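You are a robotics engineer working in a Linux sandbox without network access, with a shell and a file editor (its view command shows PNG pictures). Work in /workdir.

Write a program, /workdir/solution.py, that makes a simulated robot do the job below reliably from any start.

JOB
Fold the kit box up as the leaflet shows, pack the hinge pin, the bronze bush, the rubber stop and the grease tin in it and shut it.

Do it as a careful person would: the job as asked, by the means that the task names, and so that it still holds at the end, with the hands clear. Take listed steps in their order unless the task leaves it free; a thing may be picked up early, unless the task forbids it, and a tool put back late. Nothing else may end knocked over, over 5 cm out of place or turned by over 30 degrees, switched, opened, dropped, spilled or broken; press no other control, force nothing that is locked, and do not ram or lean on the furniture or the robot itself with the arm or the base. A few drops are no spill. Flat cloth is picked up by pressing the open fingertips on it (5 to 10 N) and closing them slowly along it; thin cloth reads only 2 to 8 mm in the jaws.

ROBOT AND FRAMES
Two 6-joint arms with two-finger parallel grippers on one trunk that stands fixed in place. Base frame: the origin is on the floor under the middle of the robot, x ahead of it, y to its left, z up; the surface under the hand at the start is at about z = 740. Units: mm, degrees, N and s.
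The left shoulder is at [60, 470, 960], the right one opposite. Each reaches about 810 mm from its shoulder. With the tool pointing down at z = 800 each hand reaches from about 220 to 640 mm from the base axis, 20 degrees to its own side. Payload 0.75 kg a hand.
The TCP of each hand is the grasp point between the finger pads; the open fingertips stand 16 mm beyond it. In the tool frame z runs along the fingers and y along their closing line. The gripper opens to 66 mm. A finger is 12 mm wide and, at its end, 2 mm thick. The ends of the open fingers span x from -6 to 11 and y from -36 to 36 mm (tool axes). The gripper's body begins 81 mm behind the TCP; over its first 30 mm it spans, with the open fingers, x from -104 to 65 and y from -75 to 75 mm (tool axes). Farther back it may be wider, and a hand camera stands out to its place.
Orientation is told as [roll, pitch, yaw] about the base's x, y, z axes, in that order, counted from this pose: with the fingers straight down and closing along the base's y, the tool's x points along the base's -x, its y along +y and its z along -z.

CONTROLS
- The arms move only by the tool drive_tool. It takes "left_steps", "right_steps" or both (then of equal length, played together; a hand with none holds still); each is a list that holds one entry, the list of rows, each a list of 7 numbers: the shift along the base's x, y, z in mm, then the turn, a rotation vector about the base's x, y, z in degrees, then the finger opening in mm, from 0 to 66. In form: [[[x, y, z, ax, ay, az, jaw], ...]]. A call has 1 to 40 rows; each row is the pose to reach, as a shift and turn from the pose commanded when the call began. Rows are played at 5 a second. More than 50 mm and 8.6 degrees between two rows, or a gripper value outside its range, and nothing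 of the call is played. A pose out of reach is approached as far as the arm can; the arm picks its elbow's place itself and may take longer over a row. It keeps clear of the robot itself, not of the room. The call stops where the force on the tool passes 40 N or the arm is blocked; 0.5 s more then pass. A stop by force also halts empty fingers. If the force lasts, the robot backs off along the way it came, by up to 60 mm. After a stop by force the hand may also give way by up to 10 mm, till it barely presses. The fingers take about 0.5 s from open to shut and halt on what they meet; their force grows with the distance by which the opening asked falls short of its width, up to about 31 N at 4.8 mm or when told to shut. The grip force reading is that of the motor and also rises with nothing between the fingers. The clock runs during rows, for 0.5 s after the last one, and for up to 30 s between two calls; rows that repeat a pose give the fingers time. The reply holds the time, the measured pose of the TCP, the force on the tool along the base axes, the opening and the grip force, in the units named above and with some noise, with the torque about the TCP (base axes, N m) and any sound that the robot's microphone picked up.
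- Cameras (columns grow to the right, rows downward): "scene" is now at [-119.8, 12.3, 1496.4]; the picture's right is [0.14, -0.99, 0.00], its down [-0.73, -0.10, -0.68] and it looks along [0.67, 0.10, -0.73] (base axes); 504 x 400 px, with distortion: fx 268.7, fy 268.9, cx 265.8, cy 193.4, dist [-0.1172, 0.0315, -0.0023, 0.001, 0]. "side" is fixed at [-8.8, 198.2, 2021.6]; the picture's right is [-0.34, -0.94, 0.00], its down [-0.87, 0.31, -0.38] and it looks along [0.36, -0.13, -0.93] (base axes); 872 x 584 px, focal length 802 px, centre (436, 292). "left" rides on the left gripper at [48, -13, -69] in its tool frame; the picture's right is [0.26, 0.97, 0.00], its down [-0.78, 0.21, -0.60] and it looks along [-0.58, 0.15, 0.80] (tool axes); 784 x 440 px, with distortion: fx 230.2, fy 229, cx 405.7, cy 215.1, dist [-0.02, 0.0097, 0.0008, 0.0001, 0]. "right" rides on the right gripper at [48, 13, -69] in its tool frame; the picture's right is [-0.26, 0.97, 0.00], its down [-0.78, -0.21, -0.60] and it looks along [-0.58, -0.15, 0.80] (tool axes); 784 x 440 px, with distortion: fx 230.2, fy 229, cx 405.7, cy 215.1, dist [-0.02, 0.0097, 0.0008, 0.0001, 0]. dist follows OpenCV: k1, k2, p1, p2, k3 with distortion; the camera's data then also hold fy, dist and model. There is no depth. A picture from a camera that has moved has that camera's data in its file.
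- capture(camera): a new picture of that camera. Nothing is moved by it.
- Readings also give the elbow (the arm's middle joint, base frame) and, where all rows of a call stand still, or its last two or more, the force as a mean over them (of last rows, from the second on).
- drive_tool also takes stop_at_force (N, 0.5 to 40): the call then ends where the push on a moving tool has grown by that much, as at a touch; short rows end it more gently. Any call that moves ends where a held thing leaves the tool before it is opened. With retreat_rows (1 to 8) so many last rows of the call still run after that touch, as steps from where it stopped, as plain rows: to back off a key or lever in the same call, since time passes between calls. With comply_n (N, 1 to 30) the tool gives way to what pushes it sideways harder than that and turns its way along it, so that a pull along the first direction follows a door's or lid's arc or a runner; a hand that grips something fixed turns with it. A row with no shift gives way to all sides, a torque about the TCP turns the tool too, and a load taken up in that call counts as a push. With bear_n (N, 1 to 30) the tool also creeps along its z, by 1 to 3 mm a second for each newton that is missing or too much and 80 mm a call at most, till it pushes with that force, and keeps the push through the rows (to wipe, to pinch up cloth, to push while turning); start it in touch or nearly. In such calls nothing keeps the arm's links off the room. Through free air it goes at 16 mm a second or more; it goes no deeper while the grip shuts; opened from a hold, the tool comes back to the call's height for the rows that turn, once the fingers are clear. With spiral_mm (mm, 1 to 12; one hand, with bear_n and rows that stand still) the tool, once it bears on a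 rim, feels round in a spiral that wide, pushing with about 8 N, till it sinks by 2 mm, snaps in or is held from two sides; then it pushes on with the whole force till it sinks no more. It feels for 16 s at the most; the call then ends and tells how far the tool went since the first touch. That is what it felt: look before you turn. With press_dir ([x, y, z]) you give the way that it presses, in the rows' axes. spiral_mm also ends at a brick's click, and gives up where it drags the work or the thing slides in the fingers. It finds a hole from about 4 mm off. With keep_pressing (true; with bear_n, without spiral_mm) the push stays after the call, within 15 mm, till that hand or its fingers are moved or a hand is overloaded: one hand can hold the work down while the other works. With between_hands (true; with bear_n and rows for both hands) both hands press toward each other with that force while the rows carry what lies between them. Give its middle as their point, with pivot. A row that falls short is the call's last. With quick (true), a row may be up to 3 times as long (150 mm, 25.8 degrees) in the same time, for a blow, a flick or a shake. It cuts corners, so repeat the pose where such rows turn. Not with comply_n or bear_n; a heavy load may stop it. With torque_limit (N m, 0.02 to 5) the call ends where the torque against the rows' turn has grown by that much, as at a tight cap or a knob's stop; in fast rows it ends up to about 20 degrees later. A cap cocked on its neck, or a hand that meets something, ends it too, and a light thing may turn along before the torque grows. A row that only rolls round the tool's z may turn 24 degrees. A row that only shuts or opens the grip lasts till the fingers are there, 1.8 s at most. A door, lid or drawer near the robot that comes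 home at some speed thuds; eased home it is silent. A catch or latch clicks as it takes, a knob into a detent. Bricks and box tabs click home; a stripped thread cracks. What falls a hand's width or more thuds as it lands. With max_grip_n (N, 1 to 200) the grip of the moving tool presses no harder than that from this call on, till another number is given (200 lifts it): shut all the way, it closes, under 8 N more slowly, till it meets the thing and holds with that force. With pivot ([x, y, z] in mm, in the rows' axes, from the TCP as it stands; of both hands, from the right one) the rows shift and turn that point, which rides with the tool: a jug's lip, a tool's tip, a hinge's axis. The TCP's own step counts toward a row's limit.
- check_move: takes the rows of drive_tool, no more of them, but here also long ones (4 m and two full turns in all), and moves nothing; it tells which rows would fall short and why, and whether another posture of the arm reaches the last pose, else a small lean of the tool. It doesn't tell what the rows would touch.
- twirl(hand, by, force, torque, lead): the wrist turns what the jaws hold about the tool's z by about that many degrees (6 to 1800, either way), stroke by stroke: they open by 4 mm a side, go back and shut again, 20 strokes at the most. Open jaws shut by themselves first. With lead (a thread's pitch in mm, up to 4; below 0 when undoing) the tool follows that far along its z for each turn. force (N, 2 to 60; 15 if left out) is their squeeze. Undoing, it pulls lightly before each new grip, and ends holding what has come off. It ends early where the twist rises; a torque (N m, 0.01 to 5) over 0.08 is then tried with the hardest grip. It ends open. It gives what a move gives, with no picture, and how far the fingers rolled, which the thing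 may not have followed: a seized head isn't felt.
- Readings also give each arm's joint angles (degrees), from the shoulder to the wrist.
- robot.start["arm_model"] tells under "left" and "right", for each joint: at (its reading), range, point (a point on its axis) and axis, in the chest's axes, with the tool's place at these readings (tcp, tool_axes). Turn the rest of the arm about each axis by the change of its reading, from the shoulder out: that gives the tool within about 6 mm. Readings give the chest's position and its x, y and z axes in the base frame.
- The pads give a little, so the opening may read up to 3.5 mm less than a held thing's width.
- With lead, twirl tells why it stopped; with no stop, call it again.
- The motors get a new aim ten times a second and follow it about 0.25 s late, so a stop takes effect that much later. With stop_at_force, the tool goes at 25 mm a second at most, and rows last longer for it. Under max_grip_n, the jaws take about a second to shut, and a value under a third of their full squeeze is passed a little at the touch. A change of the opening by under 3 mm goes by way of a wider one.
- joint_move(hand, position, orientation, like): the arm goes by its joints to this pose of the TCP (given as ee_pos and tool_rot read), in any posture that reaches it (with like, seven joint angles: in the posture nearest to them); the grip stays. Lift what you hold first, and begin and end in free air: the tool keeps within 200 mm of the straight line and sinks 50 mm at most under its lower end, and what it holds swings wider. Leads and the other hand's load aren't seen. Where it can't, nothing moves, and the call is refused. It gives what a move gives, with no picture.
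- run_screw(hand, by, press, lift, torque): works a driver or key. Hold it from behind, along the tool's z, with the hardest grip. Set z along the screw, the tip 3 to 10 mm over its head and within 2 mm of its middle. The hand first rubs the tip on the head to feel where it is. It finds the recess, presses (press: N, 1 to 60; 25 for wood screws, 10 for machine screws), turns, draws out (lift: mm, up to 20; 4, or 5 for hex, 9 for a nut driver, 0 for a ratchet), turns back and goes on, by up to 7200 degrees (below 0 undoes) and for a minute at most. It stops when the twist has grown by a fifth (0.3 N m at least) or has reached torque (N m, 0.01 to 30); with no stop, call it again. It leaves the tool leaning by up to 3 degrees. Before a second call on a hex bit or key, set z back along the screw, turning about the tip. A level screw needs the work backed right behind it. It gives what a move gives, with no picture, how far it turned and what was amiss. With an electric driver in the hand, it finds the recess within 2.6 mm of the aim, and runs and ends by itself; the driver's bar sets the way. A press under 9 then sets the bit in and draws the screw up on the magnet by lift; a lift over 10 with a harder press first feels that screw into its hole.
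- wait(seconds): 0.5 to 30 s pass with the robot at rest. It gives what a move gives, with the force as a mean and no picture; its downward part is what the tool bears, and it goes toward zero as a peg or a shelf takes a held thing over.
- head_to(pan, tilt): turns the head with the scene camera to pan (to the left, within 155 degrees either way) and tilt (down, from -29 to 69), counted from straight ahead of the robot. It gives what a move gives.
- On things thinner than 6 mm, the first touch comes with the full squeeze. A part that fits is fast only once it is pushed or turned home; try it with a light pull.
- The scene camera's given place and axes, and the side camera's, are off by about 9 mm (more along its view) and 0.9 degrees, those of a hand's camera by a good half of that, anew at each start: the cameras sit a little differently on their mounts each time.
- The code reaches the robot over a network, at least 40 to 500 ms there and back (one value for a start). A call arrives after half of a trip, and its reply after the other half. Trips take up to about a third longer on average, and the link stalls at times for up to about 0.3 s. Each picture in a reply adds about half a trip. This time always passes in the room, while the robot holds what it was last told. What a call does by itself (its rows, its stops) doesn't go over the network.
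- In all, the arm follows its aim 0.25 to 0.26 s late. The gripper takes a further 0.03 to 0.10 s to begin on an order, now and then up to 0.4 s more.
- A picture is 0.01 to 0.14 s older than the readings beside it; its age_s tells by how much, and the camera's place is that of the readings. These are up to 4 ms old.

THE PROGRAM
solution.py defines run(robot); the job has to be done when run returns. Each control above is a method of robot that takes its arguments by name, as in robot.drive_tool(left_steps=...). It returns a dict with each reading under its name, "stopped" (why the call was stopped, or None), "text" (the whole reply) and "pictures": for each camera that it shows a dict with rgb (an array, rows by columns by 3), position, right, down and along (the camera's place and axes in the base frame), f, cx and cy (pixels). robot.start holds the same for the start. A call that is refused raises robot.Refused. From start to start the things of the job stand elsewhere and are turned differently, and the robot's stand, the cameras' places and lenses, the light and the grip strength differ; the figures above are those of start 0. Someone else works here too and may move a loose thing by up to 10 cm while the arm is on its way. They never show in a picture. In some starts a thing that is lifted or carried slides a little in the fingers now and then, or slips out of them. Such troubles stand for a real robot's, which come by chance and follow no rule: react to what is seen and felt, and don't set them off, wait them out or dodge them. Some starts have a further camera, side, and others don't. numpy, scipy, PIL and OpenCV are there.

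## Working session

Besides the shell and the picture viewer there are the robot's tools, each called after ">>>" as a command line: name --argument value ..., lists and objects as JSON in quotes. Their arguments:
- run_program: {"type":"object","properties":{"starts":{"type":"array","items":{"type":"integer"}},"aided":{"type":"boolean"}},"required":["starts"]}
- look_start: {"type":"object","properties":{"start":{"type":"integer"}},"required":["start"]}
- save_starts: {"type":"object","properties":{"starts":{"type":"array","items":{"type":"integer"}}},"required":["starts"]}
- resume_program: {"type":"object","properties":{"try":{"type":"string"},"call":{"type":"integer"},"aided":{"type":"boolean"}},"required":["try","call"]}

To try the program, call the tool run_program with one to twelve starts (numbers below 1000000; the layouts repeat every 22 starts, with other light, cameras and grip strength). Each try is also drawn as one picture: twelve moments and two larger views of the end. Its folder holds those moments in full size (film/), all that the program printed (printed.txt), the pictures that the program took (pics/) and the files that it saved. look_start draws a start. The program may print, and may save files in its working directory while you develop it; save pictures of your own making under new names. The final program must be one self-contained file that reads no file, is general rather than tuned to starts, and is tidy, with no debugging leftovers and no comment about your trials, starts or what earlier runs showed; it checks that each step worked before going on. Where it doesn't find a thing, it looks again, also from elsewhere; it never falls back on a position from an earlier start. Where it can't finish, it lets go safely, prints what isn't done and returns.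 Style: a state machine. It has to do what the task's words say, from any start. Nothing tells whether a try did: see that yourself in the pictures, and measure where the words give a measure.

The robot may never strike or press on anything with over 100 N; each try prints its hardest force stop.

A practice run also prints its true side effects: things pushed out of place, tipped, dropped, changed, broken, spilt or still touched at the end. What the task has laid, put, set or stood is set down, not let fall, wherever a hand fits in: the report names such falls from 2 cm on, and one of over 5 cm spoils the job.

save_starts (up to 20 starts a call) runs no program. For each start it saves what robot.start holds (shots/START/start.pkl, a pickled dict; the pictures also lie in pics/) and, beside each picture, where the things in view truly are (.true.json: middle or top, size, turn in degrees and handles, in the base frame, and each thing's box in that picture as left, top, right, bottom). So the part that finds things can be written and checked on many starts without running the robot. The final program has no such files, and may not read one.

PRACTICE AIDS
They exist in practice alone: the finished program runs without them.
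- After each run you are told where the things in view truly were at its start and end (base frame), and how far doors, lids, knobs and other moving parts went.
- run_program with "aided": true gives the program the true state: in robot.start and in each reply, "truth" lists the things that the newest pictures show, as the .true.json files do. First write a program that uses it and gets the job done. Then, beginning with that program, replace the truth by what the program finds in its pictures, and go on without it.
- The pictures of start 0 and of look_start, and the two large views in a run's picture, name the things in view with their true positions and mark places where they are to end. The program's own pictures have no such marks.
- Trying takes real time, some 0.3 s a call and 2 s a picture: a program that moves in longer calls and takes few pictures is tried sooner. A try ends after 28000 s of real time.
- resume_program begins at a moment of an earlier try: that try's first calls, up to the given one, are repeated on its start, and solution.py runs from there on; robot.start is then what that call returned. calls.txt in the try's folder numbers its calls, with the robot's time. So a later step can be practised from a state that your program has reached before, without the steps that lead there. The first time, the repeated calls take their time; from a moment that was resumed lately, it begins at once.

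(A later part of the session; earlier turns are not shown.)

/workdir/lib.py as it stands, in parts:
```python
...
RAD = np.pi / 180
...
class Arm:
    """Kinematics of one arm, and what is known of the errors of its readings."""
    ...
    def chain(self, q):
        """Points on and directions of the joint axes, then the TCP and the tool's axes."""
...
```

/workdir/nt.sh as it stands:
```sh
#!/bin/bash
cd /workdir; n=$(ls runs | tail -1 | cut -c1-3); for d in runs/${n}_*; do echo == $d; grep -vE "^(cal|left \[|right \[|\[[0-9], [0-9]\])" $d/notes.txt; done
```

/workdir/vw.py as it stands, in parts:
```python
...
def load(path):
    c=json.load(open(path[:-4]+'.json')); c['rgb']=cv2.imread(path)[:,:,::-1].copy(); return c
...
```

```bash
cd /workdir && cat src/25_room.py src/30_sight.py src/40_job.py
```

```text
# ---------------------------------------------------------------- clearances

PLINTH_FRONT, PLINTH_TOP = 180, 881
FINGER_SECTIONS = ((16, (-1, 9.3), (0, 1.5)), (-22, (-14, 17), (3, 16)), (-45, (-21, 22), (5, 27)), (-78, (-33, 28), (5, 31)))


def block(xs, ys, zs, spacing=18):
    axes = [np.linspace(low, high, int((high - low) / spacing) + 2) for low, high in (xs, ys, zs)]
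    return np.stack(np.meshgrid(*axes), -1).reshape(-1, 3)


def finger_points():
    depth, widths, thickness = (np.array(column)[::-1] for column in zip(*FINGER_SECTIONS))
    return np.array([(x, np.interp(z, depth, y), z) for z in np.arange(16, -79, -4.0) for y in thickness.T
                     for x in np.linspace(*(np.interp(z, depth, w) for w in widths.T), 3)])


FINGER = finger_points()
HAND_BODY = np.vstack([block((-38, 22), (-75, 75), (-110, -81)), block((-104, -45), (-22, 22), (-138, -100)),
                       block((-22, 22), (-30, 30), (-218, -110)), block((38, 64), (-24, 24), (-90, -64))])


def hand_points(pose):
    """Points on the fingers and on the gripper's body, in the base frame."""
    finger = FINGER + vec(0, pose.jaw / 2, 0)
    return [points @ pose.axes.T + pose.tcp for points in (np.vstack([finger, finger * vec(1, -1, 1)]), HAND_BODY)]


def gap_between(a, b):
    return cdist(np.vstack(hand_points(a)), np.vstack(hand_points(b))).min()


def gap_to_plinth(pose):
    points = np.vstack(hand_points(pose))
    return np.maximum(points[:, 0] - PLINTH_FRONT, points[:, 2] - PLINTH_TOP).min()


def gaps_to_card(points, card):
    """The least distance of the points from each panel's surface."""
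    gaps = {}
    for name, (matrix, shift) in card.frames().items():
        panel, local = PANELS[name], (points - shift) @ matrix
        outside = (local @ panel.normals.T - (panel.corners * panel.normals).sum(1)).max(1)
        gaps[name] = np.hypot(np.maximum(outside, 0), local[:, 2]).min() - HALF
    return gaps


# ---------------------------------------------------------------- seeing

FINGER_OUTLINE = (((14.6, 11.45, -10), (9.3, 0.4, 16)), ((9.3, 0, 16), (-1, 0, 16)), ((-1, 0, 16), (-13.05, 3.1, -20)))


class View:
    """A picture with its camera, whose place can be corrected."""

    def __init__(self, picture):
        self.picture = picture
        self.eye = np.array(picture["position"], float)
        axes = np.stack([picture[k] for k in ("right", "down", "along")], 1)
        self.axes = Rotation.from_matrix(axes).as_matrix()
        self.doubt = vec(15, 15, 15, 3, 3, 3)
        self.rgb = cv2.GaussianBlur(np.asarray(picture["rgb"], np.float32), (0, 0), 0.7)
        self.light = self.rgb.mean(2)
        self.tan = self.rgb[..., 0] - self.rgb[..., 2]
        self.hue = self.tan / (self.light + 10)

    def nudge(self, by):
        self.eye, self.axes = self.eye + by[:3], turn(by[3:]) @ self.axes

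    def project(self, points):
        c = self.picture
        local = (points - self.eye) @ self.axes
        depth = np.maximum(local[..., 2], 0.35 * np.hypot(local[..., 0], local[..., 1]) + 1e-6)
        x, y = local[..., 0] / depth, local[..., 1] / depth
        k1, k2, p1, p2, k3 = c.get("dist", np.zeros(5))
        r = x * x + y * y
        bulge = 1 + r * (k1 + r * (k2 + r * k3))
        x, y = x * bulge + 2 * p1 * x * y + p2 * (r + 2 * x * x), y * bulge + p1 * (r + 2 * y * y) + 2 * p2 * x * y
        return np.stack([c["cx"] + c["f"] * x, c["cy"] + c.get("fy", c["f"]) * y], -1)

    def shows(self, pixels, border=3):
        return ((pixels > border) & (pixels < vec(*self.light.shape[::-1]) - 1 - border)).all(-1)

    def across(self, points, along, outward):
        """Pixels of edge points and the unit normals of the edges in the picture."""
        pixels = self.project(points)
        tangent = self.project(points + 0.1 * along) - pixels
        normals = unit(tangent[:, ::-1] * vec(1, -1) + 1e-12)
        sense = ((self.project(points + 0.1 * outward) - pixels) * normals).sum(1)
        return pixels, normals * np.where(sense < 0, -1, 1)[:, None]

    def slopes(self, points, normals):
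        """Pixels across each edge per mm that its point moves, and per unit that the camera is nudged."""
        pixels = self.project(points)
        per_mm = np.stack([((self.project(points + 0.1 * e) - pixels) * normals).sum(1) * 10 for e in np.eye(3)], 1)
        return per_mm, -np.hstack([per_mm, np.cross(points - self.eye, per_mm) * RAD])

    def from_above(self, xs, ys, height):
        """The picture laid on a level plane, rows along x; also which cells it shows."""
        grid = np.stack(np.broadcast_arrays(xs[:, None], ys[None, :], height), -1)
        pixels = self.project(grid).astype(np.float32)
        return cv2.remap(self.rgb, pixels[..., 0], pixels[..., 1], cv2.INTER_LINEAR), self.shows(pixels, 1)


def peaks(response, offsets, weight=1.0):
    """Sub-pixel offset and height of the best peak in each row."""
    inner = response[:, 1:-1]
    tops = (inner >= response[:, :-2]) & (inner >= response[:, 2:])
    score = (response * weight)[:, 1:-1] * tops
    best, rows = score.argmax(1) + 1, np.arange(len(response))
    a, b, c = response[rows, best - 1], response[rows, best], response[rows, best + 1]
    shift = np.clip(0.5 * (a - c) / (a - 2 * b + c - 1e-9), -1, 1)
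    return offsets[best] + shift * (offsets[1] - offsets[0]), score.max(1)


def fit_flat(view, card, reaches=(20, 10, 5, 3, 3)):
    """Moves the camera until the flat card's outline fits. Gives the fit's information matrix or None."""
    points, outward, _ = card.edges()
    beside = np.isfinite(card.hits(view.eye, points + 6 * outward)).any(0)
    points, outward = points[~beside], outward[~beside]
    points[:, 2] += np.where(((view.eye - points) * outward).sum(1) > 0, -HALF, HALF)
    along = np.cross(UP, outward)
    pixels, normals = view.across(points, along, outward)
    shown = view.shows(pixels)
    if shown.sum() < 40:
        return None
    lit = cv2.erode(view.light, np.ones((5, 5))) > 0.22 * np.percentile(view.light, 85)
    hue, axes, total = np.where(lit, cv2.blur(view.hue, (3, 3)), np.nan), view.axes, np.zeros(6)
    span = np.arange(-2, 2.01, 1 / view.doubt[3]) * view.doubt[3]

    def contrast(tilt):
        view.axes = turn(tilt) @ axes
        moved = view.project(points[shown])
        return np.nansum(np.clip(sample(hue, moved - 6 * normals[shown]) - sample(hue, moved + 6 * normals[shown]), -0.5, 0.5))

    total[3:] = max((axes @ vec(a, b, 0) for a in span for b in span), key=contrast)
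    view.axes = turn(total[3:]) @ axes
    for reach in reaches:
        pixels, normals = view.across(points, along, outward)
        offsets = np.arange(-reach - 3, reach + 3.1, 0.5)
        line = pixels[:, None] + normals[:, None] * offsets[:, None]
        tan, light, tint = (sample(image, line) for image in (view.tan, view.light, view.hue))
        plain = (tint[:, :-12] - tint[:, 12:] > 0.25) & (light[:, 12:] > 0.25 * light[:, :-12])
        found, strength = peaks(tan[:, 5:-7] - tan[:, 7:-5], offsets[6:-6], plain)
        good = view.shows(pixels) & (strength > 4)
        if good.sum() < 40:
            return None
        slope, step, scale = view.slopes(points[good], normals[good])[1], np.zeros(6), reach
        for _ in range(6):
            weight = 1 / (1 + ((found[good] - slope @ step) / scale) ** 2)
            information = slope.T @ (slope * weight[:, None])
            step = np.linalg.solve(information + np.diag(view.doubt ** -2),
                                   slope.T @ (weight * found[good]) - total / view.doubt ** 2)
            scale = max(0.6, reach / 8, scale / 2)
        view.nudge(step)
        total += step
    close = np.abs(found[good] - slope @ step) < 0.8
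    return information if close.sum() > max(40, 0.7 * good.sum()) else None


def flat_mask(card, xs, ys):
    mask = np.zeros((len(xs), len(ys)), np.float32)
    for name, (matrix, shift) in card.frames().items():
        corners = (PANELS[name].corners @ matrix.T + shift)[:, 1::-1]
        cv2.fillConvexPoly(mask, np.round((corners - (ys[0], xs[0])) / (xs[1] - xs[0]) * 16).astype(np.int32), 1, shift=4)
    return mask


def find_flat(view):
    """The flat card that best explains the tan patch on the table, and how well it does."""
    xs, ys, around = np.arange(-150, 1000, 5.0), np.arange(-750, 750, 5.0), np.arange(-340, 341, 5.0)
    rgb, shown = view.from_above(xs, ys, TABLE + 3)
    tan = (rgb[..., 0] - rgb[..., 2]) * shown
    middle = tan[(xs > 250) & (xs < 650)][:, np.abs(ys) < 450]
    low, high = np.percentile(middle, (30, 90))
    tan = np.clip((tan - low) / (high - low + 1e-6), 0, 1).astype(np.float32)
    best = (-np.inf, None)
    for hand in (1, -1):
        for yaw in range(-88, 90, 4):
            inside = flat_mask(Card(0, 0, yaw, hand), around, around)
            ring = cv2.dilate(inside, np.ones((9, 9))) - inside
            score = cv2.matchTemplate(tan, inside / inside.sum() - ring / ring.sum(), cv2.TM_CCORR)
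            row, column = np.unravel_index(score.argmax(), score.shape)
            if score.max() > best[0]:
                best = (score.max(), Card(xs[row] + 340, ys[column] + 340, yaw, hand))
    return best[1], best[0]


def fit_mount(arm, pictures):
    """Shift and turn of the hand camera on its mount, from the open fingers in its pictures; with information."""
    view = View(dict(pictures[0], rgb=np.mean([p["rgb"] for p in pictures], 0)))
    view.eye, view.axes = arm.mount
    points, along = [], []
    for s in (1, -1):
        for ends in FINGER_OUTLINE:
            a, b = (np.array(ends) + vec(0, 33, 0)) * vec(1, s, 1)
            points += [a + (b - a) * part for part in np.linspace(0.15, 0.85, 9)]
            along += [unit(b - a) * s] * 9
    points, along = np.array(points), np.array(along)
    outward = np.cross(unit(points - view.eye), along)
    normals = view.across(points, along, outward)[1]
    shifts = np.stack(np.meshgrid(*[np.arange(-18, 18.1, 1.2)] * 3), -1).reshape(-1, 1, 3)
    pixels, shade = view.project(points - shifts), np.log(np.clip(view.light, 10, 80))
    total = np.r_[shifts[(sample(shade, pixels + 4 * normals) - sample(shade, pixels - 4 * normals)).sum(1).argmax(), 0], 0, 0, 0]
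    view.nudge(total)
    prior = vec(4, 4, 5, 0.3, 0.3, 0.3) ** -2
    for reach in (8, 5, 3, 3):
        pixels, normals = view.across(points, along, outward)
        offsets = np.arange(-reach - 1, reach + 1.1, 0.5)
        light = sample(view.light, pixels[:, None] + normals[:, None] * offsets[:, None])
        found = peaks(light[:, 4:] - light[:, :-4], offsets[2:-2])[0]
        slope, step = view.slopes(points, normals)[1], np.zeros(6)
        for scale in (reach, 2, 1):
            weight = 1 / (1 + ((found - slope @ step) / scale) ** 2)
            information = slope.T @ (slope * weight[:, None]) + np.diag(prior)
            step = np.linalg.solve(information, slope.T @ (weight * found) - prior * total)
        view.nudge(step)
        total += step
    return total, information


def hand_view(arm, picture):
    """The view of a hand camera, placed as well as the arm's errors are known."""
    view = View(picture)
    axes = view.axes @ Rotation.from_matrix(arm.mount[1]).as_matrix().T
    view.joints = arm.solve(Pose(view.eye + axes @ (TIP - arm.mount[0]), axes, 0))
    tcp, true_axes = arm.chain(arm.true_joints(view.joints))[2:]
    view.eye = tcp + true_axes @ (arm.mount[0] + arm.mount_error[:3])
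    view.axes = true_axes @ turn(arm.mount_error[3:]) @ axes.T @ view.axes
    return view


ERROR_DOUBT = vec(1, 1, 1, 2, 2, 2, 0.01, 0.2, 0.2, 0.25, 0.25, 0.25, 0.01, 0.1, 0.15, 0.5, 0.5, 0.5)


def calibrate(arms, pictures, card):
    """Finds both arms' errors and the card's place from hand pictures of the flat card.

    Gives the number of pictures that fitted for each arm."""
    size = 24 * len(arms) + 3
    fixed, pull, rows, counts = np.zeros((size, size)), np.zeros(size), [], []
    fixed[-3:, -3:] = np.diag(vec(20, 20, 3) ** -2)
    for index, arm in enumerate(arms):
        joints, mount = slice(24 * index, 24 * index + 18), slice(24 * index + 18, 24 * index + 24)
        fixed[joints, joints] = np.diag(ERROR_DOUBT ** -2)
        pull[joints] = -arm.errors / ERROR_DOUBT ** 2
        arm.mount_error, fixed[mount, mount] = fit_mount(arm, pictures[arm])
        counts.append(0)
        for picture in pictures[arm]:
            view = hand_view(arm, picture)
            eye, axes = view.eye, view.axes
            information = fit_flat(view, card)
            if information is None:
                continue
            points, spins, _, tool = arm.chain(arm.true_joints(view.joints))
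            slope = np.zeros((6, size))
            slope[:, joints] = np.vstack([np.cross(spins, eye - points).T * RAD, spins.T]) @ arm.error_basis(view.joints)
            slope[:, mount] = np.kron(np.eye(2), tool)
            slope[0, -3] = slope[1, -2] = -1
            slope[:, -1] = -np.r_[np.cross(UP, eye - card.at(0, 0, 0)) * RAD, UP]
            spread = np.linalg.inv(information + 1e-4 * np.eye(6)) + np.diag(vec(0.7, 0.7, 0.5, 0.15, 0.15, 0.15) ** 2)
            rows.append((slope, np.r_[view.eye - eye, rotvec(view.axes @ axes.T)], np.linalg.inv(spread)))
            counts[-1] += 1
    trust = np.ones(len(rows))
    for _ in range(5):
        found = np.linalg.solve(fixed + sum(t * a.T @ w @ a for t, (a, _, w) in zip(trust, rows)),
                                pull + sum(t * a.T @ w @ b for t, (a, b, w) in zip(trust, rows)))
        trust = [1 / (1 + (a @ found - b) @ w @ (a @ found - b) / 20) for a, b, w in rows]
    for a, b, w in rows: note("cal", (a @ found - b).round(1), round((a @ found - b) @ w @ (a @ found - b), 1))  # DEV
    for index, arm in enumerate(arms):
        arm.errors = arm.errors + found[24 * index:24 * index + 18]
        arm.mount_error = arm.mount_error + found[24 * index + 18:24 * index + 24]
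    card.state[:3] += found[-3:]
    return counts


# ---------------------------------------------------------------- the job

def leaning(arm, heading, tilt, spin=0.0):
    """Tool axes leaning `tilt` from upright toward `heading` (0: to the other arm, 90: away from the robot)."""
    s = arm.side
    return turn(UP * s * (heading - 90)) @ turn([0, -tilt, 0]) @ np.diag([-1.0, 1, -1]) @ turn(UP * s * spin)


class Job:
    def __init__(self, robot):
        self.robot, self.body = robot, Body(robot)
        self.card = None

    def picture(self, camera):
        picture = self.robot.capture(camera=camera)["pictures"][camera]
        SPY.log.append(dict(camera=camera, picture=picture, n=SPY.n, true=dict(SPY.fresh), angles=SPY.angles(self.card.hand if self.card else 1), state=None if self.card is None else self.card.state.copy(), hand=self.card and self.card.hand, arms={a.name: (a.joints, a.opening, a.errors, a.mount_error, a.mount) for a in self.body.arms}))  # DEV
        return picture

    def swing(self, goals):
        return self.body.play({arm: swung(arm, arm.goal, pose) + [pose] for arm, pose in goals.items()})

    def parked(self, arm):
        return Pose(vec(300, 330 * arm.side, 960), leaning(arm, 45, 0), 66)

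    def survey(self):
        body = self.body
        self.swing({arm: self.parked(arm) for arm in body.arms})
        self.robot.head_to(pan=0, tilt=52)
        scene = View(self.picture("scene"))
        self.card, score = find_flat(scene)
        middle = self.card.at(0, 64, 0)
        pictures = {arm: [] for arm in body.arms}
        for arm in body.arms:
            for ahead, aside, height, *lean in ((-60, 170, 150, 35, 0, 0), (50, 170, 120, -10, 20, 0), (0, 200, 80, 0, 30, 0),
                                                (-30, 60, 110, 10, 30, -80), (-120, 100, 110, 60, 15, 0), (10, 90, 130, 40, 20, 70)):
                pose = Pose(middle + vec(ahead, aside * arm.side, height), leaning(arm, *lean), 66)
                for _ in range(15):
                    if arm.room(pose) < 5:
                        pose = pose.shifted(15 * unit((arm.shoulder - pose.tip) * vec(1, 1, 0)))
                self.swing({arm: pose})
                note(arm.name, arm.solve(pose), "miss", arm.miss(), arm.aim - arm.joints, arm.sliding)  # DEV
                arm.lag += 0.5 * arm.miss()
                pictures[arm].append(self.picture(arm.name))
            self.swing({arm: self.parked(arm)})
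        for _ in range(2):
            counts = calibrate(body.arms, pictures, self.card)
        note(counts, self.card.state[:3], [(a.errors, a.mount_error, a.lag) for a in body.arms], SPY.tell())  # DEV
        self.lid_arm, self.front_arm = body.arms[::self.card.hand]
```

```bash
cd /workdir && cat exp/dev.py exp/e4.py
```

```text
import pickle, time, traceback
np.set_printoptions(suppress=True, linewidth=220, precision=1)
_NOTES = []
def note(*a):
    _NOTES.append(" ".join(f"{x:.1f}" if isinstance(x, float) else str(x) for x in a))
    if globals().get("OFFLINE"): print(_NOTES[-1])
class Spy:
    def __init__(s, robot):
        s._r = robot; s.start = robot.start; s.Refused = robot.Refused; s.log = []; s.true = {}; s.n = 0; s.calls = []; s.abort = True; s._eat(robot.start)
        global SPY; SPY = s
    def _eat(s, r):
        s.fresh = {t["name"]: t for t in r.get("truth") or []}; s.true.update(s.fresh)
    def __getattr__(s, k):
        def f(**kw):
            r = getattr(s._r, k)(**kw); s.n += 1; s._eat(r)
            if k != "check_move":
                for l in r["text"].split("\n"):
                    if not l.startswith(("t:", "left_", "right_", "chest", "head", "taken", "stops so far", "left joints allow", "right joints allow")): note(f"   !call {s.n}:", l[:200])
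                if s.abort and (r['stopped'] or 'out of reach' in r['text']): raise RuntimeError('stop')
            return r
        return f
    def angles(s, hand=1):
        out = {}
        for n, t in s.fresh.items():
            if "now" in t:
                n = n[8:].replace("left", "near" if hand > 0 else "far").replace("right", "far" if hand > 0 else "near").replace("lid wing", "wing").replace("lid flap", "flap").replace("wall top", "rim").replace(" wall", "")
                out[n] = t["now"]
        return out
    def tell(s, hand=1):
        b = s.fresh.get("kit box", {})
        return f"#{s.n} box {b.get('centre')} {b.get('yaw')} tilt {b.get('tilt')} " + " ".join(f"{k}={v:.0f}" for k, v in sorted(s.angles(hand).items()) if abs(v) > 1.5)
    def save(s):
        pickle.dump(s.log, open("log.pkl", "wb")); pickle.dump(s.calls, open("calls.pkl", "wb")); open("notes.txt", "w").write("\n".join(_NOTES) + "\n")
def vet(arm, poses, other=None):
    return f"room {min(arm.room(p) for p in poses):.0f} q {arm.solve(poses[0]).round()} plinth {min(gap_to_plinth(p) for p in poses):.0f} table {min(hand_points(p)[1][:,2].min()-TABLE for p in poses):.0f}" + (f" hand {min(gap_between(p, other) for p in poses):.0f}" if other else "")
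def run(robot):
    j=Job(Spy(robot)); b=j.body
    try:
        j.survey(); c=j.card; H,W=j.lid_arm,j.front_arm
        def say(tag,a=None):
            a=a or W; p=a.pose; note(tag,(p.tip+p.axes[:,1]*p.jaw/2-c.at(0,0,0))@c.axes,'jaw',a.opening,'miss',a.miss()[:3],'F',a.force,SPY.tell())
        def relocate():
            v=hand_view(W,j.picture(W.name)); e,A=v.eye,v.axes
            if fit_flat(v,c) is None: note('nofit'); return
            D=A@v.axes.T; t=W.pose.tip; t2=v.eye+D.T@(t-e); yaw=rotvec(D)[2]
            c.state[:2]=(t+turn(UP*yaw)@(c.at(0,0,0)-t2))[:2]; c.state[2]+=yaw; note('reloc',t2-t,yaw,c.state[:3])
        def F(u,h,ramp,jaw=66,v=-50,side=1):
            R=c.axes@turn([0,-ramp,0])@leaning(W,0,0); return Pose(c.at(u,v,h)-R@vec(0,side*jaw/2,0),R,jaw)
        def flatten():
            b.move(W,[W.goal.shifted(UP*60).with_jaw(66)]); say('released')
        # A: pinch
        j.swing({W:F(-148,70,-2.6)}); relocate(); b.move(W,[F(-148,8,-2.6)]); b.settle(W,1)
        for h in(2,-1,-3): b.move(W,[F(-148,h,-2.6)],step=4); say(f'A down {h}')
        for jaw in (62,58,54): b.move(W,[F(-148,-3,-2.6,jaw)],rest=2); say('A jaw')
        j.picture(W.name)
        for r in (6,10,15,20): b.move(W,[F(-94,0,-r,54,side=-1)]); say(f'A rot {r}')
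        j.picture(W.name); flatten()
        hold=Pose(c.at(45,60,3),leaning(H,15,42),30)
        j.swing({W:F(-148,70,25),H:hold.shifted(UP*40)}); b.move(H,[hold.shifted(UP*15)]); b.settle(H)
        b.move(H,[hold.shifted(UP*-12)],step=6); say('hold',H)
        for name,ramp in(('B',25),('C',25)):
            if SPY.true['kit box left side']['now']>3: break
            b.move(W,[F(-148,50,ramp)]); relocate(); b.move(W,[F(-145,8,ramp)]); b.settle(W,1)
            for h in(3,1,-1): b.move(W,[F(-145,h,ramp)],step=4); say(f'{name} down {h}')
            if name=='B':
                for k in range(4): b.move(H,[H.goal.shifted(c.axes@vec(-6,0,0))],step=3); say('drag'); say('  H',H)
                path=((-144,2),(-142,5),(-140,9),(-136,14))
            else: path=((-145,2),(-141,2),(-137,2),(-133,2),(-133,4),(-133,8),(-130,14))
            j.picture(W.name)
            for u,h in path: b.move(W,[F(u,h,ramp)],step=2); say(f'{u} {h}')
            j.picture(W.name); flatten()
    except Exception: note(traceback.format_exc())
    finally: SPY.save()
```

View /workdir/start0/pics/000_side.png

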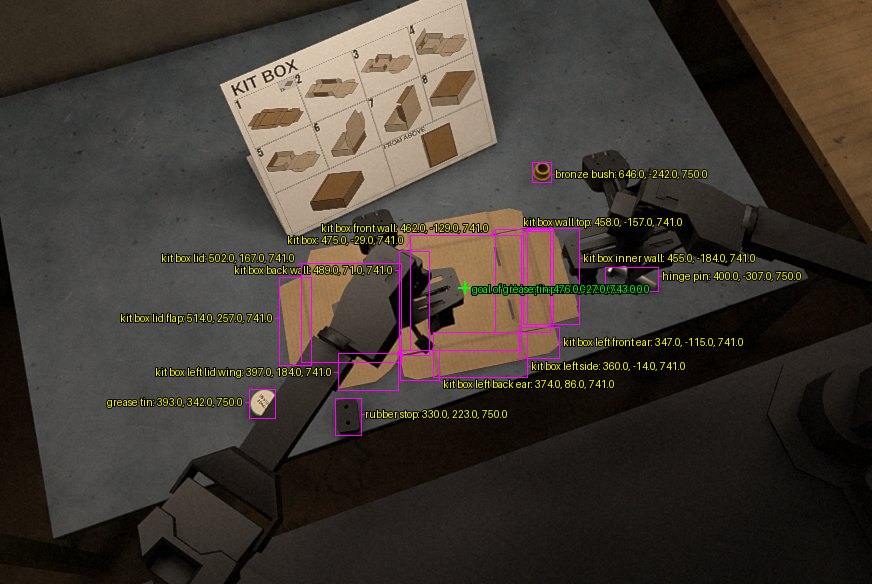

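```bash
cd /workdir && ./nt.sh | tail -70; cat vw.py | head -40; ls runs/009_start13 runs/009_start13/pics | head -60
```

```text
== runs/009_start13
reloc [-0.7 -0.7 -0.4] 0.1 [ 452.8 -108.9    6.2]
A down 2 [-148.   -50.4    7.3] jaw 65.1 miss [ 0.5  0.3 -5.4] F [-3.3 -4.  15.1] #36 box [455.0, -110.0, 741.0] 6.0 tilt 0 
A down -1 [-147.4  -50.2    7.3] jaw 64.7 miss [ 0.1  0.  -8.4] F [-6.8 -7.  21. ] #37 box [455.0, -110.0, 741.0] 6.0 tilt 0 
A down -3 [-147.2  -50.2    7.3] jaw 64.7 miss [ -0.1   0.  -10.4] F [-8.2 -6.8 23. ] #38 box [455.0, -110.0, 741.0] 6.0 tilt 0 
A jaw [-143.1  -50.     6.9] jaw 61.2 miss [ -4.4  -0.6 -10.2] F [-2.1 -2.2 15.6] #39 box [456.0, -109.0, 741.0] 6.0 tilt 0 
A jaw [-140.3  -48.8    6.4] jaw 57.7 miss [-7.5 -1.7 -9.8] F [2.3 1.1 8.2] #40 box [456.0, -109.0, 741.0] 6.0 tilt 0 
A jaw [-137.5  -48.3    5.7] jaw 53.8 miss [-10.3  -2.3  -9.4] F [5.9 4.8 4.2] #41 box [455.0, -109.0, 741.0] 5.0 tilt 0 
A rot 6 [-141.1  -49.3    9.6] jaw 53.8 miss [-6.4 -1.2 -4.3] F [-5.2 -3.   5.5] #43 box [453.0, -110.0, 742.0] 5.0 tilt 0 
A rot 10 [-140.6  -49.5   13.6] jaw 53.8 miss [-6.4 -1.1 -4.6] F [-5.4 -4.2  7.6] #44 box [453.0, -110.0, 741.0] 5.0 tilt 0 
A rot 15 [-139.4  -49.3   18.3] jaw 53.8 miss [-6.6 -1.2 -4.7] F [-5.4 -4.2  8.3] #45 box [453.0, -110.0, 741.0] 5.0 tilt 0 
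A rot 20 [-138.   -49.4   23.1] jaw 53.8 miss [-6.7 -1.1 -4.9] F [-4.9 -4.4  6.2] #46 box [453.0, -110.0, 741.0] 5.0 tilt 0 
released [-145.7  -52.3   80.4] jaw 65.5 miss [-4.7  2.4  0.1] F [ 0.   0.2 -5.9] #48 box [453.0, -110.0, 741.0] 5.0 tilt 0 
hold [60.3 57.3  7.3] jaw 30.0 miss [ -1.    4.9 -16.2] F [-7.2  6.  11.6] #54 box [455.0, -113.0, 741.0] 5.0 tilt 0 
reloc [-0.4  3.5 -0.3] -0.3 [ 453.5 -112.9    5.9]
B down 3 [-146.   -50.6    3. ] jaw 65.5 miss [1.1 0.7 0.3] F [-2.  -3.8  4.4] #61 box [456.0, -113.0, 741.0] 5.0 tilt 0 
B down 1 [-146.2  -50.7    2. ] jaw 65.9 miss [ 1.1  0.7 -0.8] F [-4.3 -4.6  7.9] #62 box [456.0, -113.0, 741.0] 5.0 tilt 0 
B down -1 [-146.1  -50.8    1.9] jaw 65.9 miss [ 1.   0.7 -2.7] F [-4.8 -4.4 10.2] #63 box [456.0, -113.0, 741.0] 5.0 tilt 0 
drag [-146.   -50.7    1.9] jaw 65.9 miss [ 1.   0.6 -2.8] F [-6.4 -6.9 14.7] #64 box [455.0, -110.0, 741.0] 6.0 tilt 0 
  H [59.  65.1  7.5] jaw 30.0 miss [ -5.8   1.  -16.4] F [ 9.8 -9.2 -0.1] #64 box [455.0, -110.0, 741.0] 6.0 tilt 0 
drag [-146.1  -50.6    1.8] jaw 65.9 miss [ 1.1  0.6 -2.7] F [-6.8 -6.1 14. ] #65 box [453.0, -108.0, 741.0] 6.0 tilt 0 
  H [56.7 67.9  7.5] jaw 29.6 miss [ -9.4  -2.1 -16.3] F [10.8 -9.9 -0.8] #65 box [453.0, -108.0, 741.0] 6.0 tilt 0 
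drag [-146.1  -50.7    1.9] jaw 65.9 miss [ 1.1  0.6 -2.7] F [-5.4 -7.4 15. ] #66 box [451.0, -107.0, 741.0] 6.0 tilt 0 
  H [54.5 69.7  7.3] jaw 29.6 miss [-13.   -4.2 -16.1] F [10.2 -8.3 -0.5] #66 box [451.0, -107.0, 741.0] 6.0 tilt 0 
drag [-145.5  -50.     2. ] jaw 65.5 miss [ 0.7 -0.1 -2.8] F [-5.  -5.6 11.9] #67 box [449.0, -106.0, 741.0] 6.0 tilt 0 
  H [51.3 71.1  7.4] jaw 29.6 miss [-15.7  -5.8 -16.1] F [11.  -7.5  0.3] #67 box [449.0, -106.0, 741.0] 6.0 tilt 0 
-144 2 [-145.9  -48.7    2.9] jaw 65.5 miss [ 2.2 -1.2 -0.5] F [-2.4 -2.3 -4.7] #69 box [449.0, -106.0, 741.0] 6.0 tilt 0 
-142 5 [-140.9  -45.5    8. ] jaw 65.5 miss [-0.3 -4.7 -3.1] F [-1.9 -0.5 -5.4] #70 box [449.0, -106.0, 741.0] 7.0 tilt 0 
-140 9 [-137.8  -45.1   12.9] jaw 65.5 miss [-1.3 -5.1 -3.9] F [-0.1  0.9 -6.6] #71 box [449.0, -106.0, 741.0] 7.0 tilt 0 
-136 14 [-134.5  -44.8   17. ] jaw 65.5 miss [-0.6 -5.4 -3.1] F [-1.5 -0.3 -5.8] #72 box [449.0, -106.0, 741.0] 7.0 tilt 0 
released [-134.2  -44.5   77.1] jaw 65.5 miss [-0.9 -5.7 -3. ] F [-1.5  0.5 -5.7] #74 box [449.0, -106.0, 741.0] 7.0 tilt 0 
reloc [ 5.4 -4.1 -0.4] 1.6 [ 446.3 -105.8    7.6]
C down 3 [-145.5  -50.2    4. ] jaw 65.5 miss [ 0.7  0.2 -0.8] F [ 1.  -1.5  4. ] #79 box [448.0, -106.0, 741.0] 7.0 tilt 0 
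C down 1 [-145.9  -49.7    2.1] jaw 65.5 miss [ 1.2 -0.1 -0.9] F [ 0.5 -1.   5.9] #80 box [448.0, -106.0, 741.0] 7.0 tilt 0 
C down -1 [-145.7  -49.7    1.9] jaw 65.5 miss [ 1.  -0.3 -2.9] F [-3.3 -5.2 13.2] #81 box [447.0, -106.0, 741.0] 7.0 tilt 0 
-145 2 [-146.2  -49.3    4.4] jaw 65.5 miss [ 1.6 -0.6 -2.4] F [ 5.9  5.6 -4.8] #83 box [447.0, -106.0, 741.0] 7.0 tilt 0 
-141 2 [-141.1  -46.3    7.2] jaw 65.5 miss [ 0.9 -3.7 -5.2] F [-4.6 -4.5  2.4] #84 box [447.0, -106.0, 741.0] 7.0 tilt 0 
-137 2 [-140.8  -46.9    4.7] jaw 65.9 miss [ 4.3 -2.7 -2.7] F [-8.8 -7.3 11.3] #85 box [447.0, -106.0, 741.0] 7.0 tilt 0 
-133 2 [-139.8  -46.6    4.3] jaw 65.9 miss [ 7.3 -3.  -2.4] F [-12.2 -10.5  14.8] #86 box [448.0, -106.0, 742.0] 7.0 tilt 0 
-133 4 [-134.3  -47.3    6.5] jaw 65.5 miss [ 1.9 -2.6 -2.5] F [-3.1 -2.8 -1.8] #87 box [448.0, -106.0, 741.0] 7.0 tilt 0 
-133 8 [-133.2  -47.2   11. ] jaw 65.5 miss [ 0.9 -2.8 -3. ] F [ 0.8  2.1 -6.8] #88 box [448.0, -106.0, 741.0] 7.0 tilt 0 
-130 14 [-131.9  -47.8   15.3] jaw 65.5 miss [ 2.4 -1.9 -1.2] F [-1.6 -0.1 -6.7] #89 box [448.0, -106.0, 741.0] 7.0 tilt 0 
released [-131.3  -48.1   75. ] jaw 65.5 miss [ 1.8 -1.6 -0.8] F [-0.7  0.5 -5.8] #91 box [447.0, -106.0, 741.0] 7.0 tilt 0 
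import sys,json,numpy as np,cv2
def load(path):
    c=json.load(open(path[:-4]+'.json')); c['rgb']=cv2.imread(path)[:,:,::-1].copy(); return c
def project(c,P):
    P=np.asarray(P,float); d=P-np.array(c['position']); z=d@np.array(c['along']); x=d@np.array(c['right'])/z; y=d@np.array(c['down'])/z
    if 'dist' in c:
        k1,k2,p1,p2,k3=c['dist']; r=x*x+y*y; f=1+k1*r+k2*r*r+k3*r**3
        x,y=x*f+2*p1*x*y+p2*(r+2*x*x), y*f+p1*(r+2*y*y)+2*p2*x*y
    return np.stack([c['cx']+c['f']*x,c['cy']+c.get('fy',c['f'])*y],-1)
def rect(c,o,yaw,xr,yr,s,z=743):
    a=np.radians(yaw); ex=np.array([np.cos(a),np.sin(a),0]); ey=np.array([-np.sin(a),np.cos(a),0])
    Y,X=np.meshgrid(np.arange(yr[0],yr[1],1/s),np.arange(xr[0],xr[1],1/s))
    P=np.array([o[0],o[1],z])+X[...,None]*ex+Y[...,None]*ey
    uv=project(c,P).astype(np.float32)
    return cv2.remap(c['rgb'],uv[...,0],uv[...,1],cv2.INTER_CUBIC)
runs/009_start13:
calls.pkl
calls.txt
film
film.png
log.pkl
notes.txt
pics
printed.txt
solution.py

runs/009_start13/pics:
000_left.json
000_left.png
000_right.json
000_right.png
000_scene.json
000_scene.png
000_side.json
000_side.png
003_scene.json
003_scene.png
005_left.json
005_left.png
007_left.json
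007_left.png
010_left.json
010_left.png
013_left.json
013_left.png
015_left.json
015_left.png
018_left.json
018_left.png
022_right.json
022_right.png
024_right.json
024_right.png
026_right.json
026_right.png
029_right.json
029_right.png
031_right.json
031_right.png
034_right.json
034_right.png
038_right.json
038_right.png
051_right.json
051_right.png
056_right.json
056_right.png
067_right.json
067_right.png
082_right.json
082_right.png
088_right.json
088_right.png
091_right.json
091_right.png
```

```bash
cd /workdir && ls -la pics; python3 -c "
import cv2,numpy as np
ims=[cv2.imread(f'runs/009_start13/pics/{n}_right.png') for n in ('051','067','082','088')]
ims=[np.clip(i*1.6,0,255).astype('uint8') for i in ims]
cv2.imwrite('pics/v.png',np.vstack([np.hstack(ims[:2]),np.hstack(ims[2:])]))"
```

```text
total 15848
drwxr-xr-x 2 agent agent    4096 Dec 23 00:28 .
drwxr-xr-x 9 agent agent    4096 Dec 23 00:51 ..
-rw-r--r-- 1 agent agent 1632782 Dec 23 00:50 a.png
-rw-r--r-- 1 agent agent  716936 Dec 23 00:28 b.png
-rw-r--r-- 1 agent agent 1478181 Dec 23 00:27 leaf.png
-rw-r--r-- 1 agent agent 3125890 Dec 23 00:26 m_scene0.png
-rw-r--r-- 1 agent agent 2430470 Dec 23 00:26 m_scene1.png
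-rw-r--r-- 1 agent agent 3639457 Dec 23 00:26 m_side0.png
-rw-r--r-- 1 agent agent 3181079 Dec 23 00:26 m_side1.png
```

View /workdir/pics/v.png

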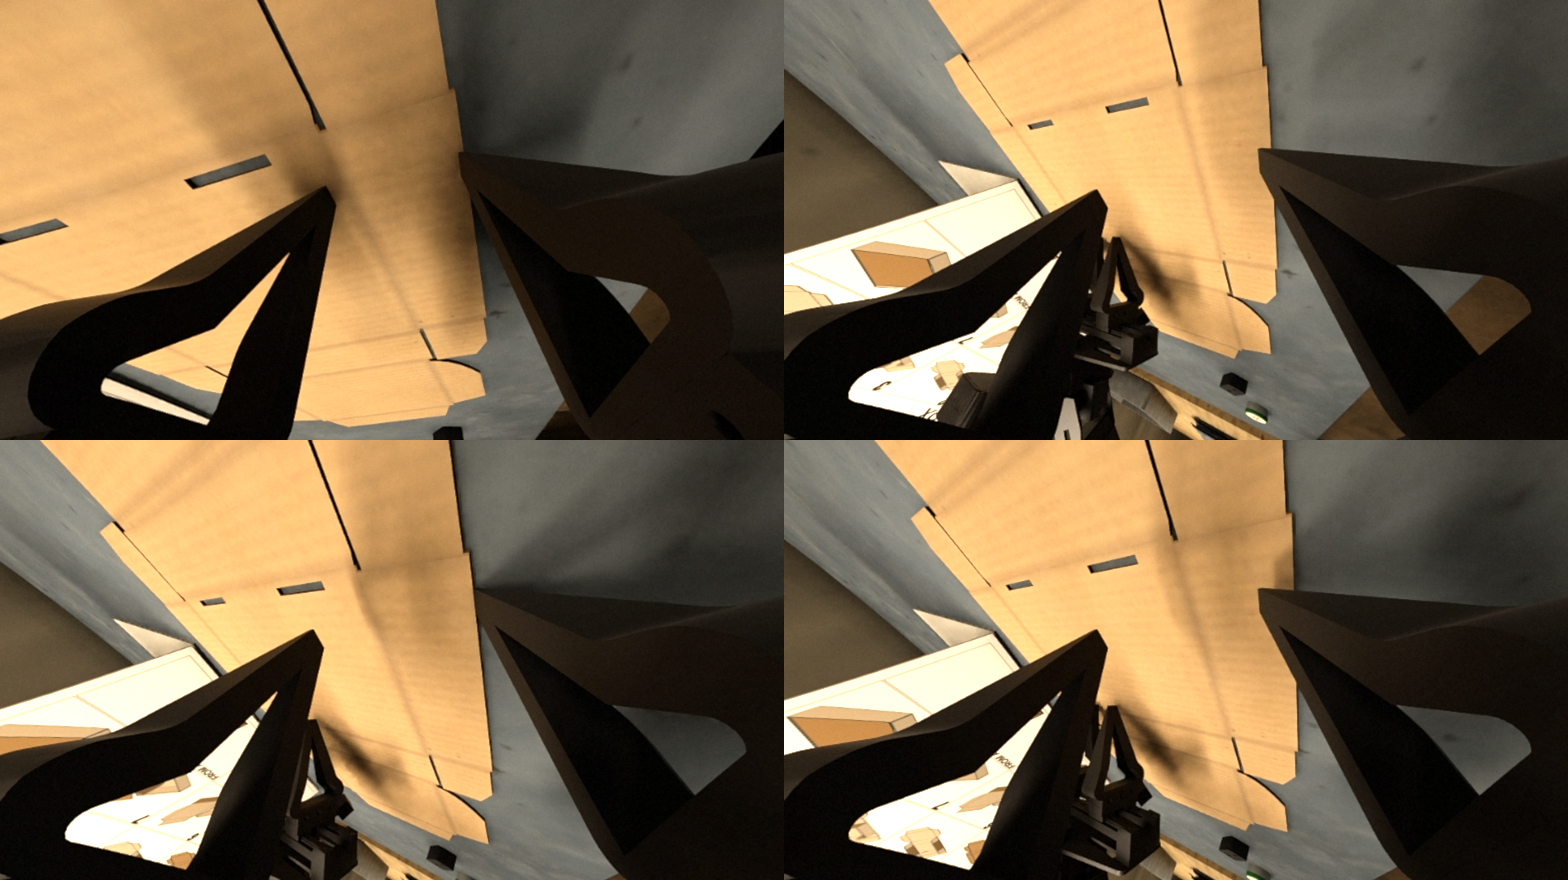

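View /workdir/pics/leaf.png

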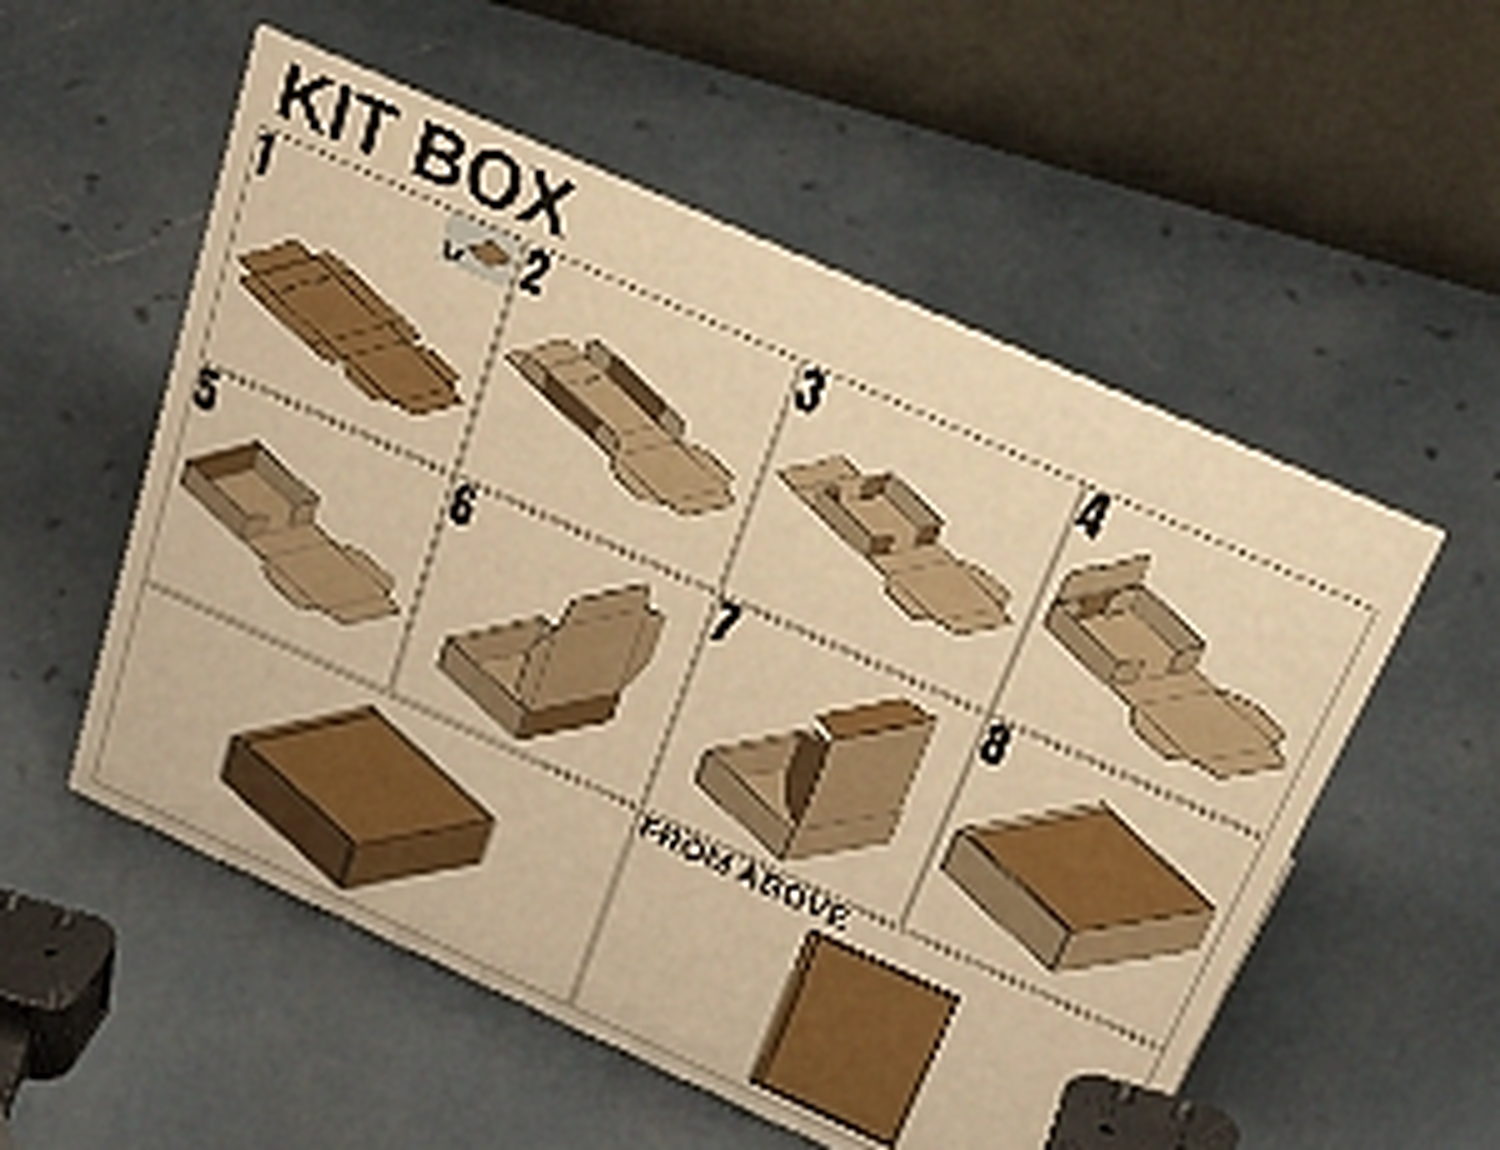

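```bash
cd /workdir && head -c 1500 runs/009_start13/calls.txt; cat > exp/k1.py <<'E'
import sys; sys.path.insert(0,'.')
from lib import *
st=pickle.load(open('shots/13/start.pkl','rb'))
calls=pickle.load(open('runs/009_start13/calls.pkl','rb'))
for name in('left','right'):
    a=Arm(name,st); T=[];D=[]
    for c in calls:
        c=c[name]; p,ax,tcp,_=a.chain(c['q']); J=np.cross(ax,tcp-p)/1000
        T.append(J@c['F']); D.append(c['cmd']-c['q'])
    T,D=np.array(T),np.array(D)
    for j in range(5):
        A=np.c_[D[:,j]*RAD,np.ones(len(D))]; k=np.linalg.lstsq(A,T[:,j],rcond=None)[0]
        print(name,j+1,k.round(2),'res',(A@k-T[:,j]).std().round(2),'range',T[:,j].min().round(1),T[:,j].max().round(1))
    if name=='right':
        for t,d in list(zip(T,D))[20:]: print(' '.join(f'{x:6.2f}' for x in np.r_[t[:3],d]))
E
python3 exp/k1.py
```

```text
1 2.4 s drive_tool
2 3.5 s head_to
3 3.6 s capture
4 6.0 s drive_tool
5 6.1 s capture
6 8.6 s drive_tool
7 8.6 s capture
8 10.3 s drive_tool
9 10.4 s capture
10 14.1 s drive_tool
11 14.2 s capture
12 16.4 s drive_tool
13 16.5 s capture
14 20.1 s drive_tool
15 20.2 s capture
16 23.5 s drive_tool
17 25.3 s drive_tool
18 25.3 s capture
19 27.8 s drive_tool
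20 27.9 s capture
21 29.3 s drive_tool
22 29.4 s capture
23 33.0 s drive_tool
24 33.1 s capture
25 35.3 s drive_tool
26 35.4 s capture
27 39.1 s drive_tool
28 39.1 s capture
29 42.4 s drive_tool
30 46.6 s drive_tool
31 46.7 s capture
32 48.3 s drive_tool
33 49.3 s drive_tool
34 50.3 s drive_tool
35 51.3 s drive_tool
36 52.5 s drive_tool
37 53.5 s drive_tool
38 54.5 s drive_tool
39 55.7 s drive_tool
40 56.9 s drive_tool
41 58.1 s drive_tool
42 58.2 s capture
43 59.2 s drive_tool
44 60.2 s drive_tool
45 61.2 s drive_tool
46 62.2 s drive_tool
47 62.4 s capture
48 63.8 s drive_tool
49 67.6 s drive_tool
50 68.8 s drive_tool
51 69.8 s drive_tool
52 70.8 s drive_tool
53 71.8 s drive_tool
54 73.6 s drive_tool
55 74.8 s drive_tool
56 74.8 s capture
57 76.4 s drive_tool
58 77.4 s drive_tool
59 78.4 s drive_tool
60 79.4 s drive_tool
61 80.6 s drive_tool
62 81.5 s drive_tool
63 82.5 s drive_tool
64 83.7 s drive_tool
65 84.9 s drive_tool
66 86.1 s drive_tool
67 87.3 s drive_tool
68 87.4 s capture
69 88.6 s drive_tool
70 89.8 s drive_tool
71 91.2 s drive_tool
72 92.8 s drive_tool
73 92.9 s capture
74 94.3 s drive_tool
75 95.5 s drive_tool
7left 1 [-110.5    1.2] res 0.49 range -2.8 1.5
left 2 [-139.9   -0.9] res 1.64 range -6.3 1.6
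left 3 [-29.5  -1.2] res 1.86 range -4.2 4.2
left 4 [-10.6  -0.1] res 0.14 range -0.3 0.5
left 5 [-19.1  -1.1] res 1.13 range -2.1 2.6
right 1 [-41.3   0.5] res 0.31 range -0.7 1.2
right 2 [-138.2    0.4] res 1.36 range -7.4 2.9
right 3 [-139.3   -0.9] res 1.17 range -4.0 3.5
right 4 [0.5 0.1] res 0.21 range -0.4 0.5
right 5 [-2.3  0.2] res 1.08 range -1.7 2.4
 -0.14  -5.23  -0.86   0.27   1.42  -0.33  -1.43  -1.55   1.61
  0.05  -6.77  -0.13   0.26   1.81  -0.30  -1.35  -1.89   1.54
  0.53  -7.44  -0.17   0.28   2.06  -0.28  -1.34  -2.18   1.55
  0.00  -5.89  -1.89   0.61   1.28   0.06  -1.28  -1.76   1.98
 -0.38  -3.88  -2.65   0.82   0.46   0.40  -1.31  -1.48   1.74
 -0.38  -3.25  -3.99   0.97   0.12   0.49  -1.15  -0.92   1.73
  0.71  -1.14   1.31   0.32   0.67  -0.41  -1.05  -0.64   1.17
  0.43  -1.85   1.27   0.42   0.90  -0.52  -1.16  -0.56   1.22
  0.43  -2.17   1.12   0.33   0.80  -0.40  -0.81  -0.69   0.61
  0.21  -1.36   1.37   0.45   0.83  -0.54  -0.98  -0.60   0.54
  0.06   2.44   1.11   0.39  -1.23  -0.74  -1.05  -0.78   0.92
  0.56   0.98  -1.39   0.77  -0.31   0.18  -3.12  -0.58   3.57
  0.37   1.38  -0.82   0.77  -0.31   0.18  -3.12  -0.58   3.57
  0.56   0.93  -1.25   0.76  -0.29   0.17  -3.12  -0.59   3.57
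  0.51   0.36  -1.52   0.76  -0.28   0.17  -3.14  -0.61   3.58
  0.47   0.79  -1.48   0.72  -0.27   0.12  -2.93  -0.56   3.36
  0.28   0.63  -1.27   0.70  -0.25   0.11  -2.94  -0.58   3.36
  0.02  -1.65  -1.58   0.72   1.17  -0.18  -3.56   0.00   4.26
  0.54  -1.65  -1.50   0.15   1.18  -0.51  -3.53   0.52   4.04
  0.17  -0.77  -0.16   0.46   1.09  -0.66  -2.87   0.68   3.58
 -0.73  -0.61   0.97   0.74   1.07  -0.92  -2.76   0.59   3.20
 -0.05  -0.15   0.85   0.72   1.03  -0.85  -3.28   0.44   3.69
 -0.49  -0.94   0.92   0.69   1.09  -0.86  -3.65   0.43   4.38
 -0.06  -1.94   1.04   0.62   1.25  -0.89  -3.72   0.24   4.48
  0.14  -2.83   0.61   0.65   1.56  -0.93  -4.20   0.12   5.14
 -0.10  -4.05   0.95   0.60   1.57  -0.95  -3.95   0.11   4.86
  0.24  -3.85   0.92   0.59   1.56  -0.97  -3.92   0.12   4.81
 -0.53  -4.20   0.82   0.55   1.53  -0.91  -3.98  -0.01   4.88
 -0.14  -3.31   0.72   0.59   1.54  -0.93  -3.69   0.23   4.67
  0.05   2.50   2.41   0.41  -0.12  -0.92  -3.79   0.44   3.97
  0.41   2.46   1.83   0.23  -0.27  -1.03  -2.76   0.51   3.08
  0.29   2.56   1.19   0.27  -0.29  -0.76  -3.29   0.07   3.62
  0.35   2.57   1.80   0.12  -0.42  -0.81  -2.85   0.04   3.10
  0.59   2.40   1.73   0.39  -0.31  -0.86  -2.69   0.14   2.88
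 -0.47  -1.57  -1.36   1.09   1.02   0.00  -3.36   0.03   4.34
 -0.21  -2.35  -2.27   1.15   1.10  -0.10  -3.76   0.29   4.64
 -0.17  -1.66  -1.87   1.19   1.08  -0.23  -3.72   0.31   4.55
 -0.71  -1.46  -0.56   1.08   1.31  -0.34  -3.82   0.30   4.70
 -0.42  -2.24  -1.01   1.00   1.33  -0.35  -3.92   0.28   4.72
 -0.47  -4.06  -0.12   0.94   1.61  -0.36  -4.22   0.04   5.18
 -0.18   0.40  -2.42   0.84   0.10  -0.49  -3.03   0.51   3.62
  0.10   0.21   2.20   0.36   1.19  -0.90  -4.04   0.31   4.52
  0.55  -2.47   2.30  -0.03   1.67  -1.38  -3.27   0.40   3.44
  0.66  -3.03   3.50  -0.52   1.72  -1.64  -2.94   0.17   3.34
  0.11   1.50   2.15   0.20   0.46  -0.97  -3.43   0.33   3.68
  0.37   2.38   0.60   0.31  -0.04  -0.81  -3.53   0.25   3.77
  0.44   2.92   1.96   0.23  -0.17  -1.09  -3.22   0.34   3.26
  0.35   2.38   1.56   0.24  -0.37  -0.74  -2.59  -0.50   2.42
```

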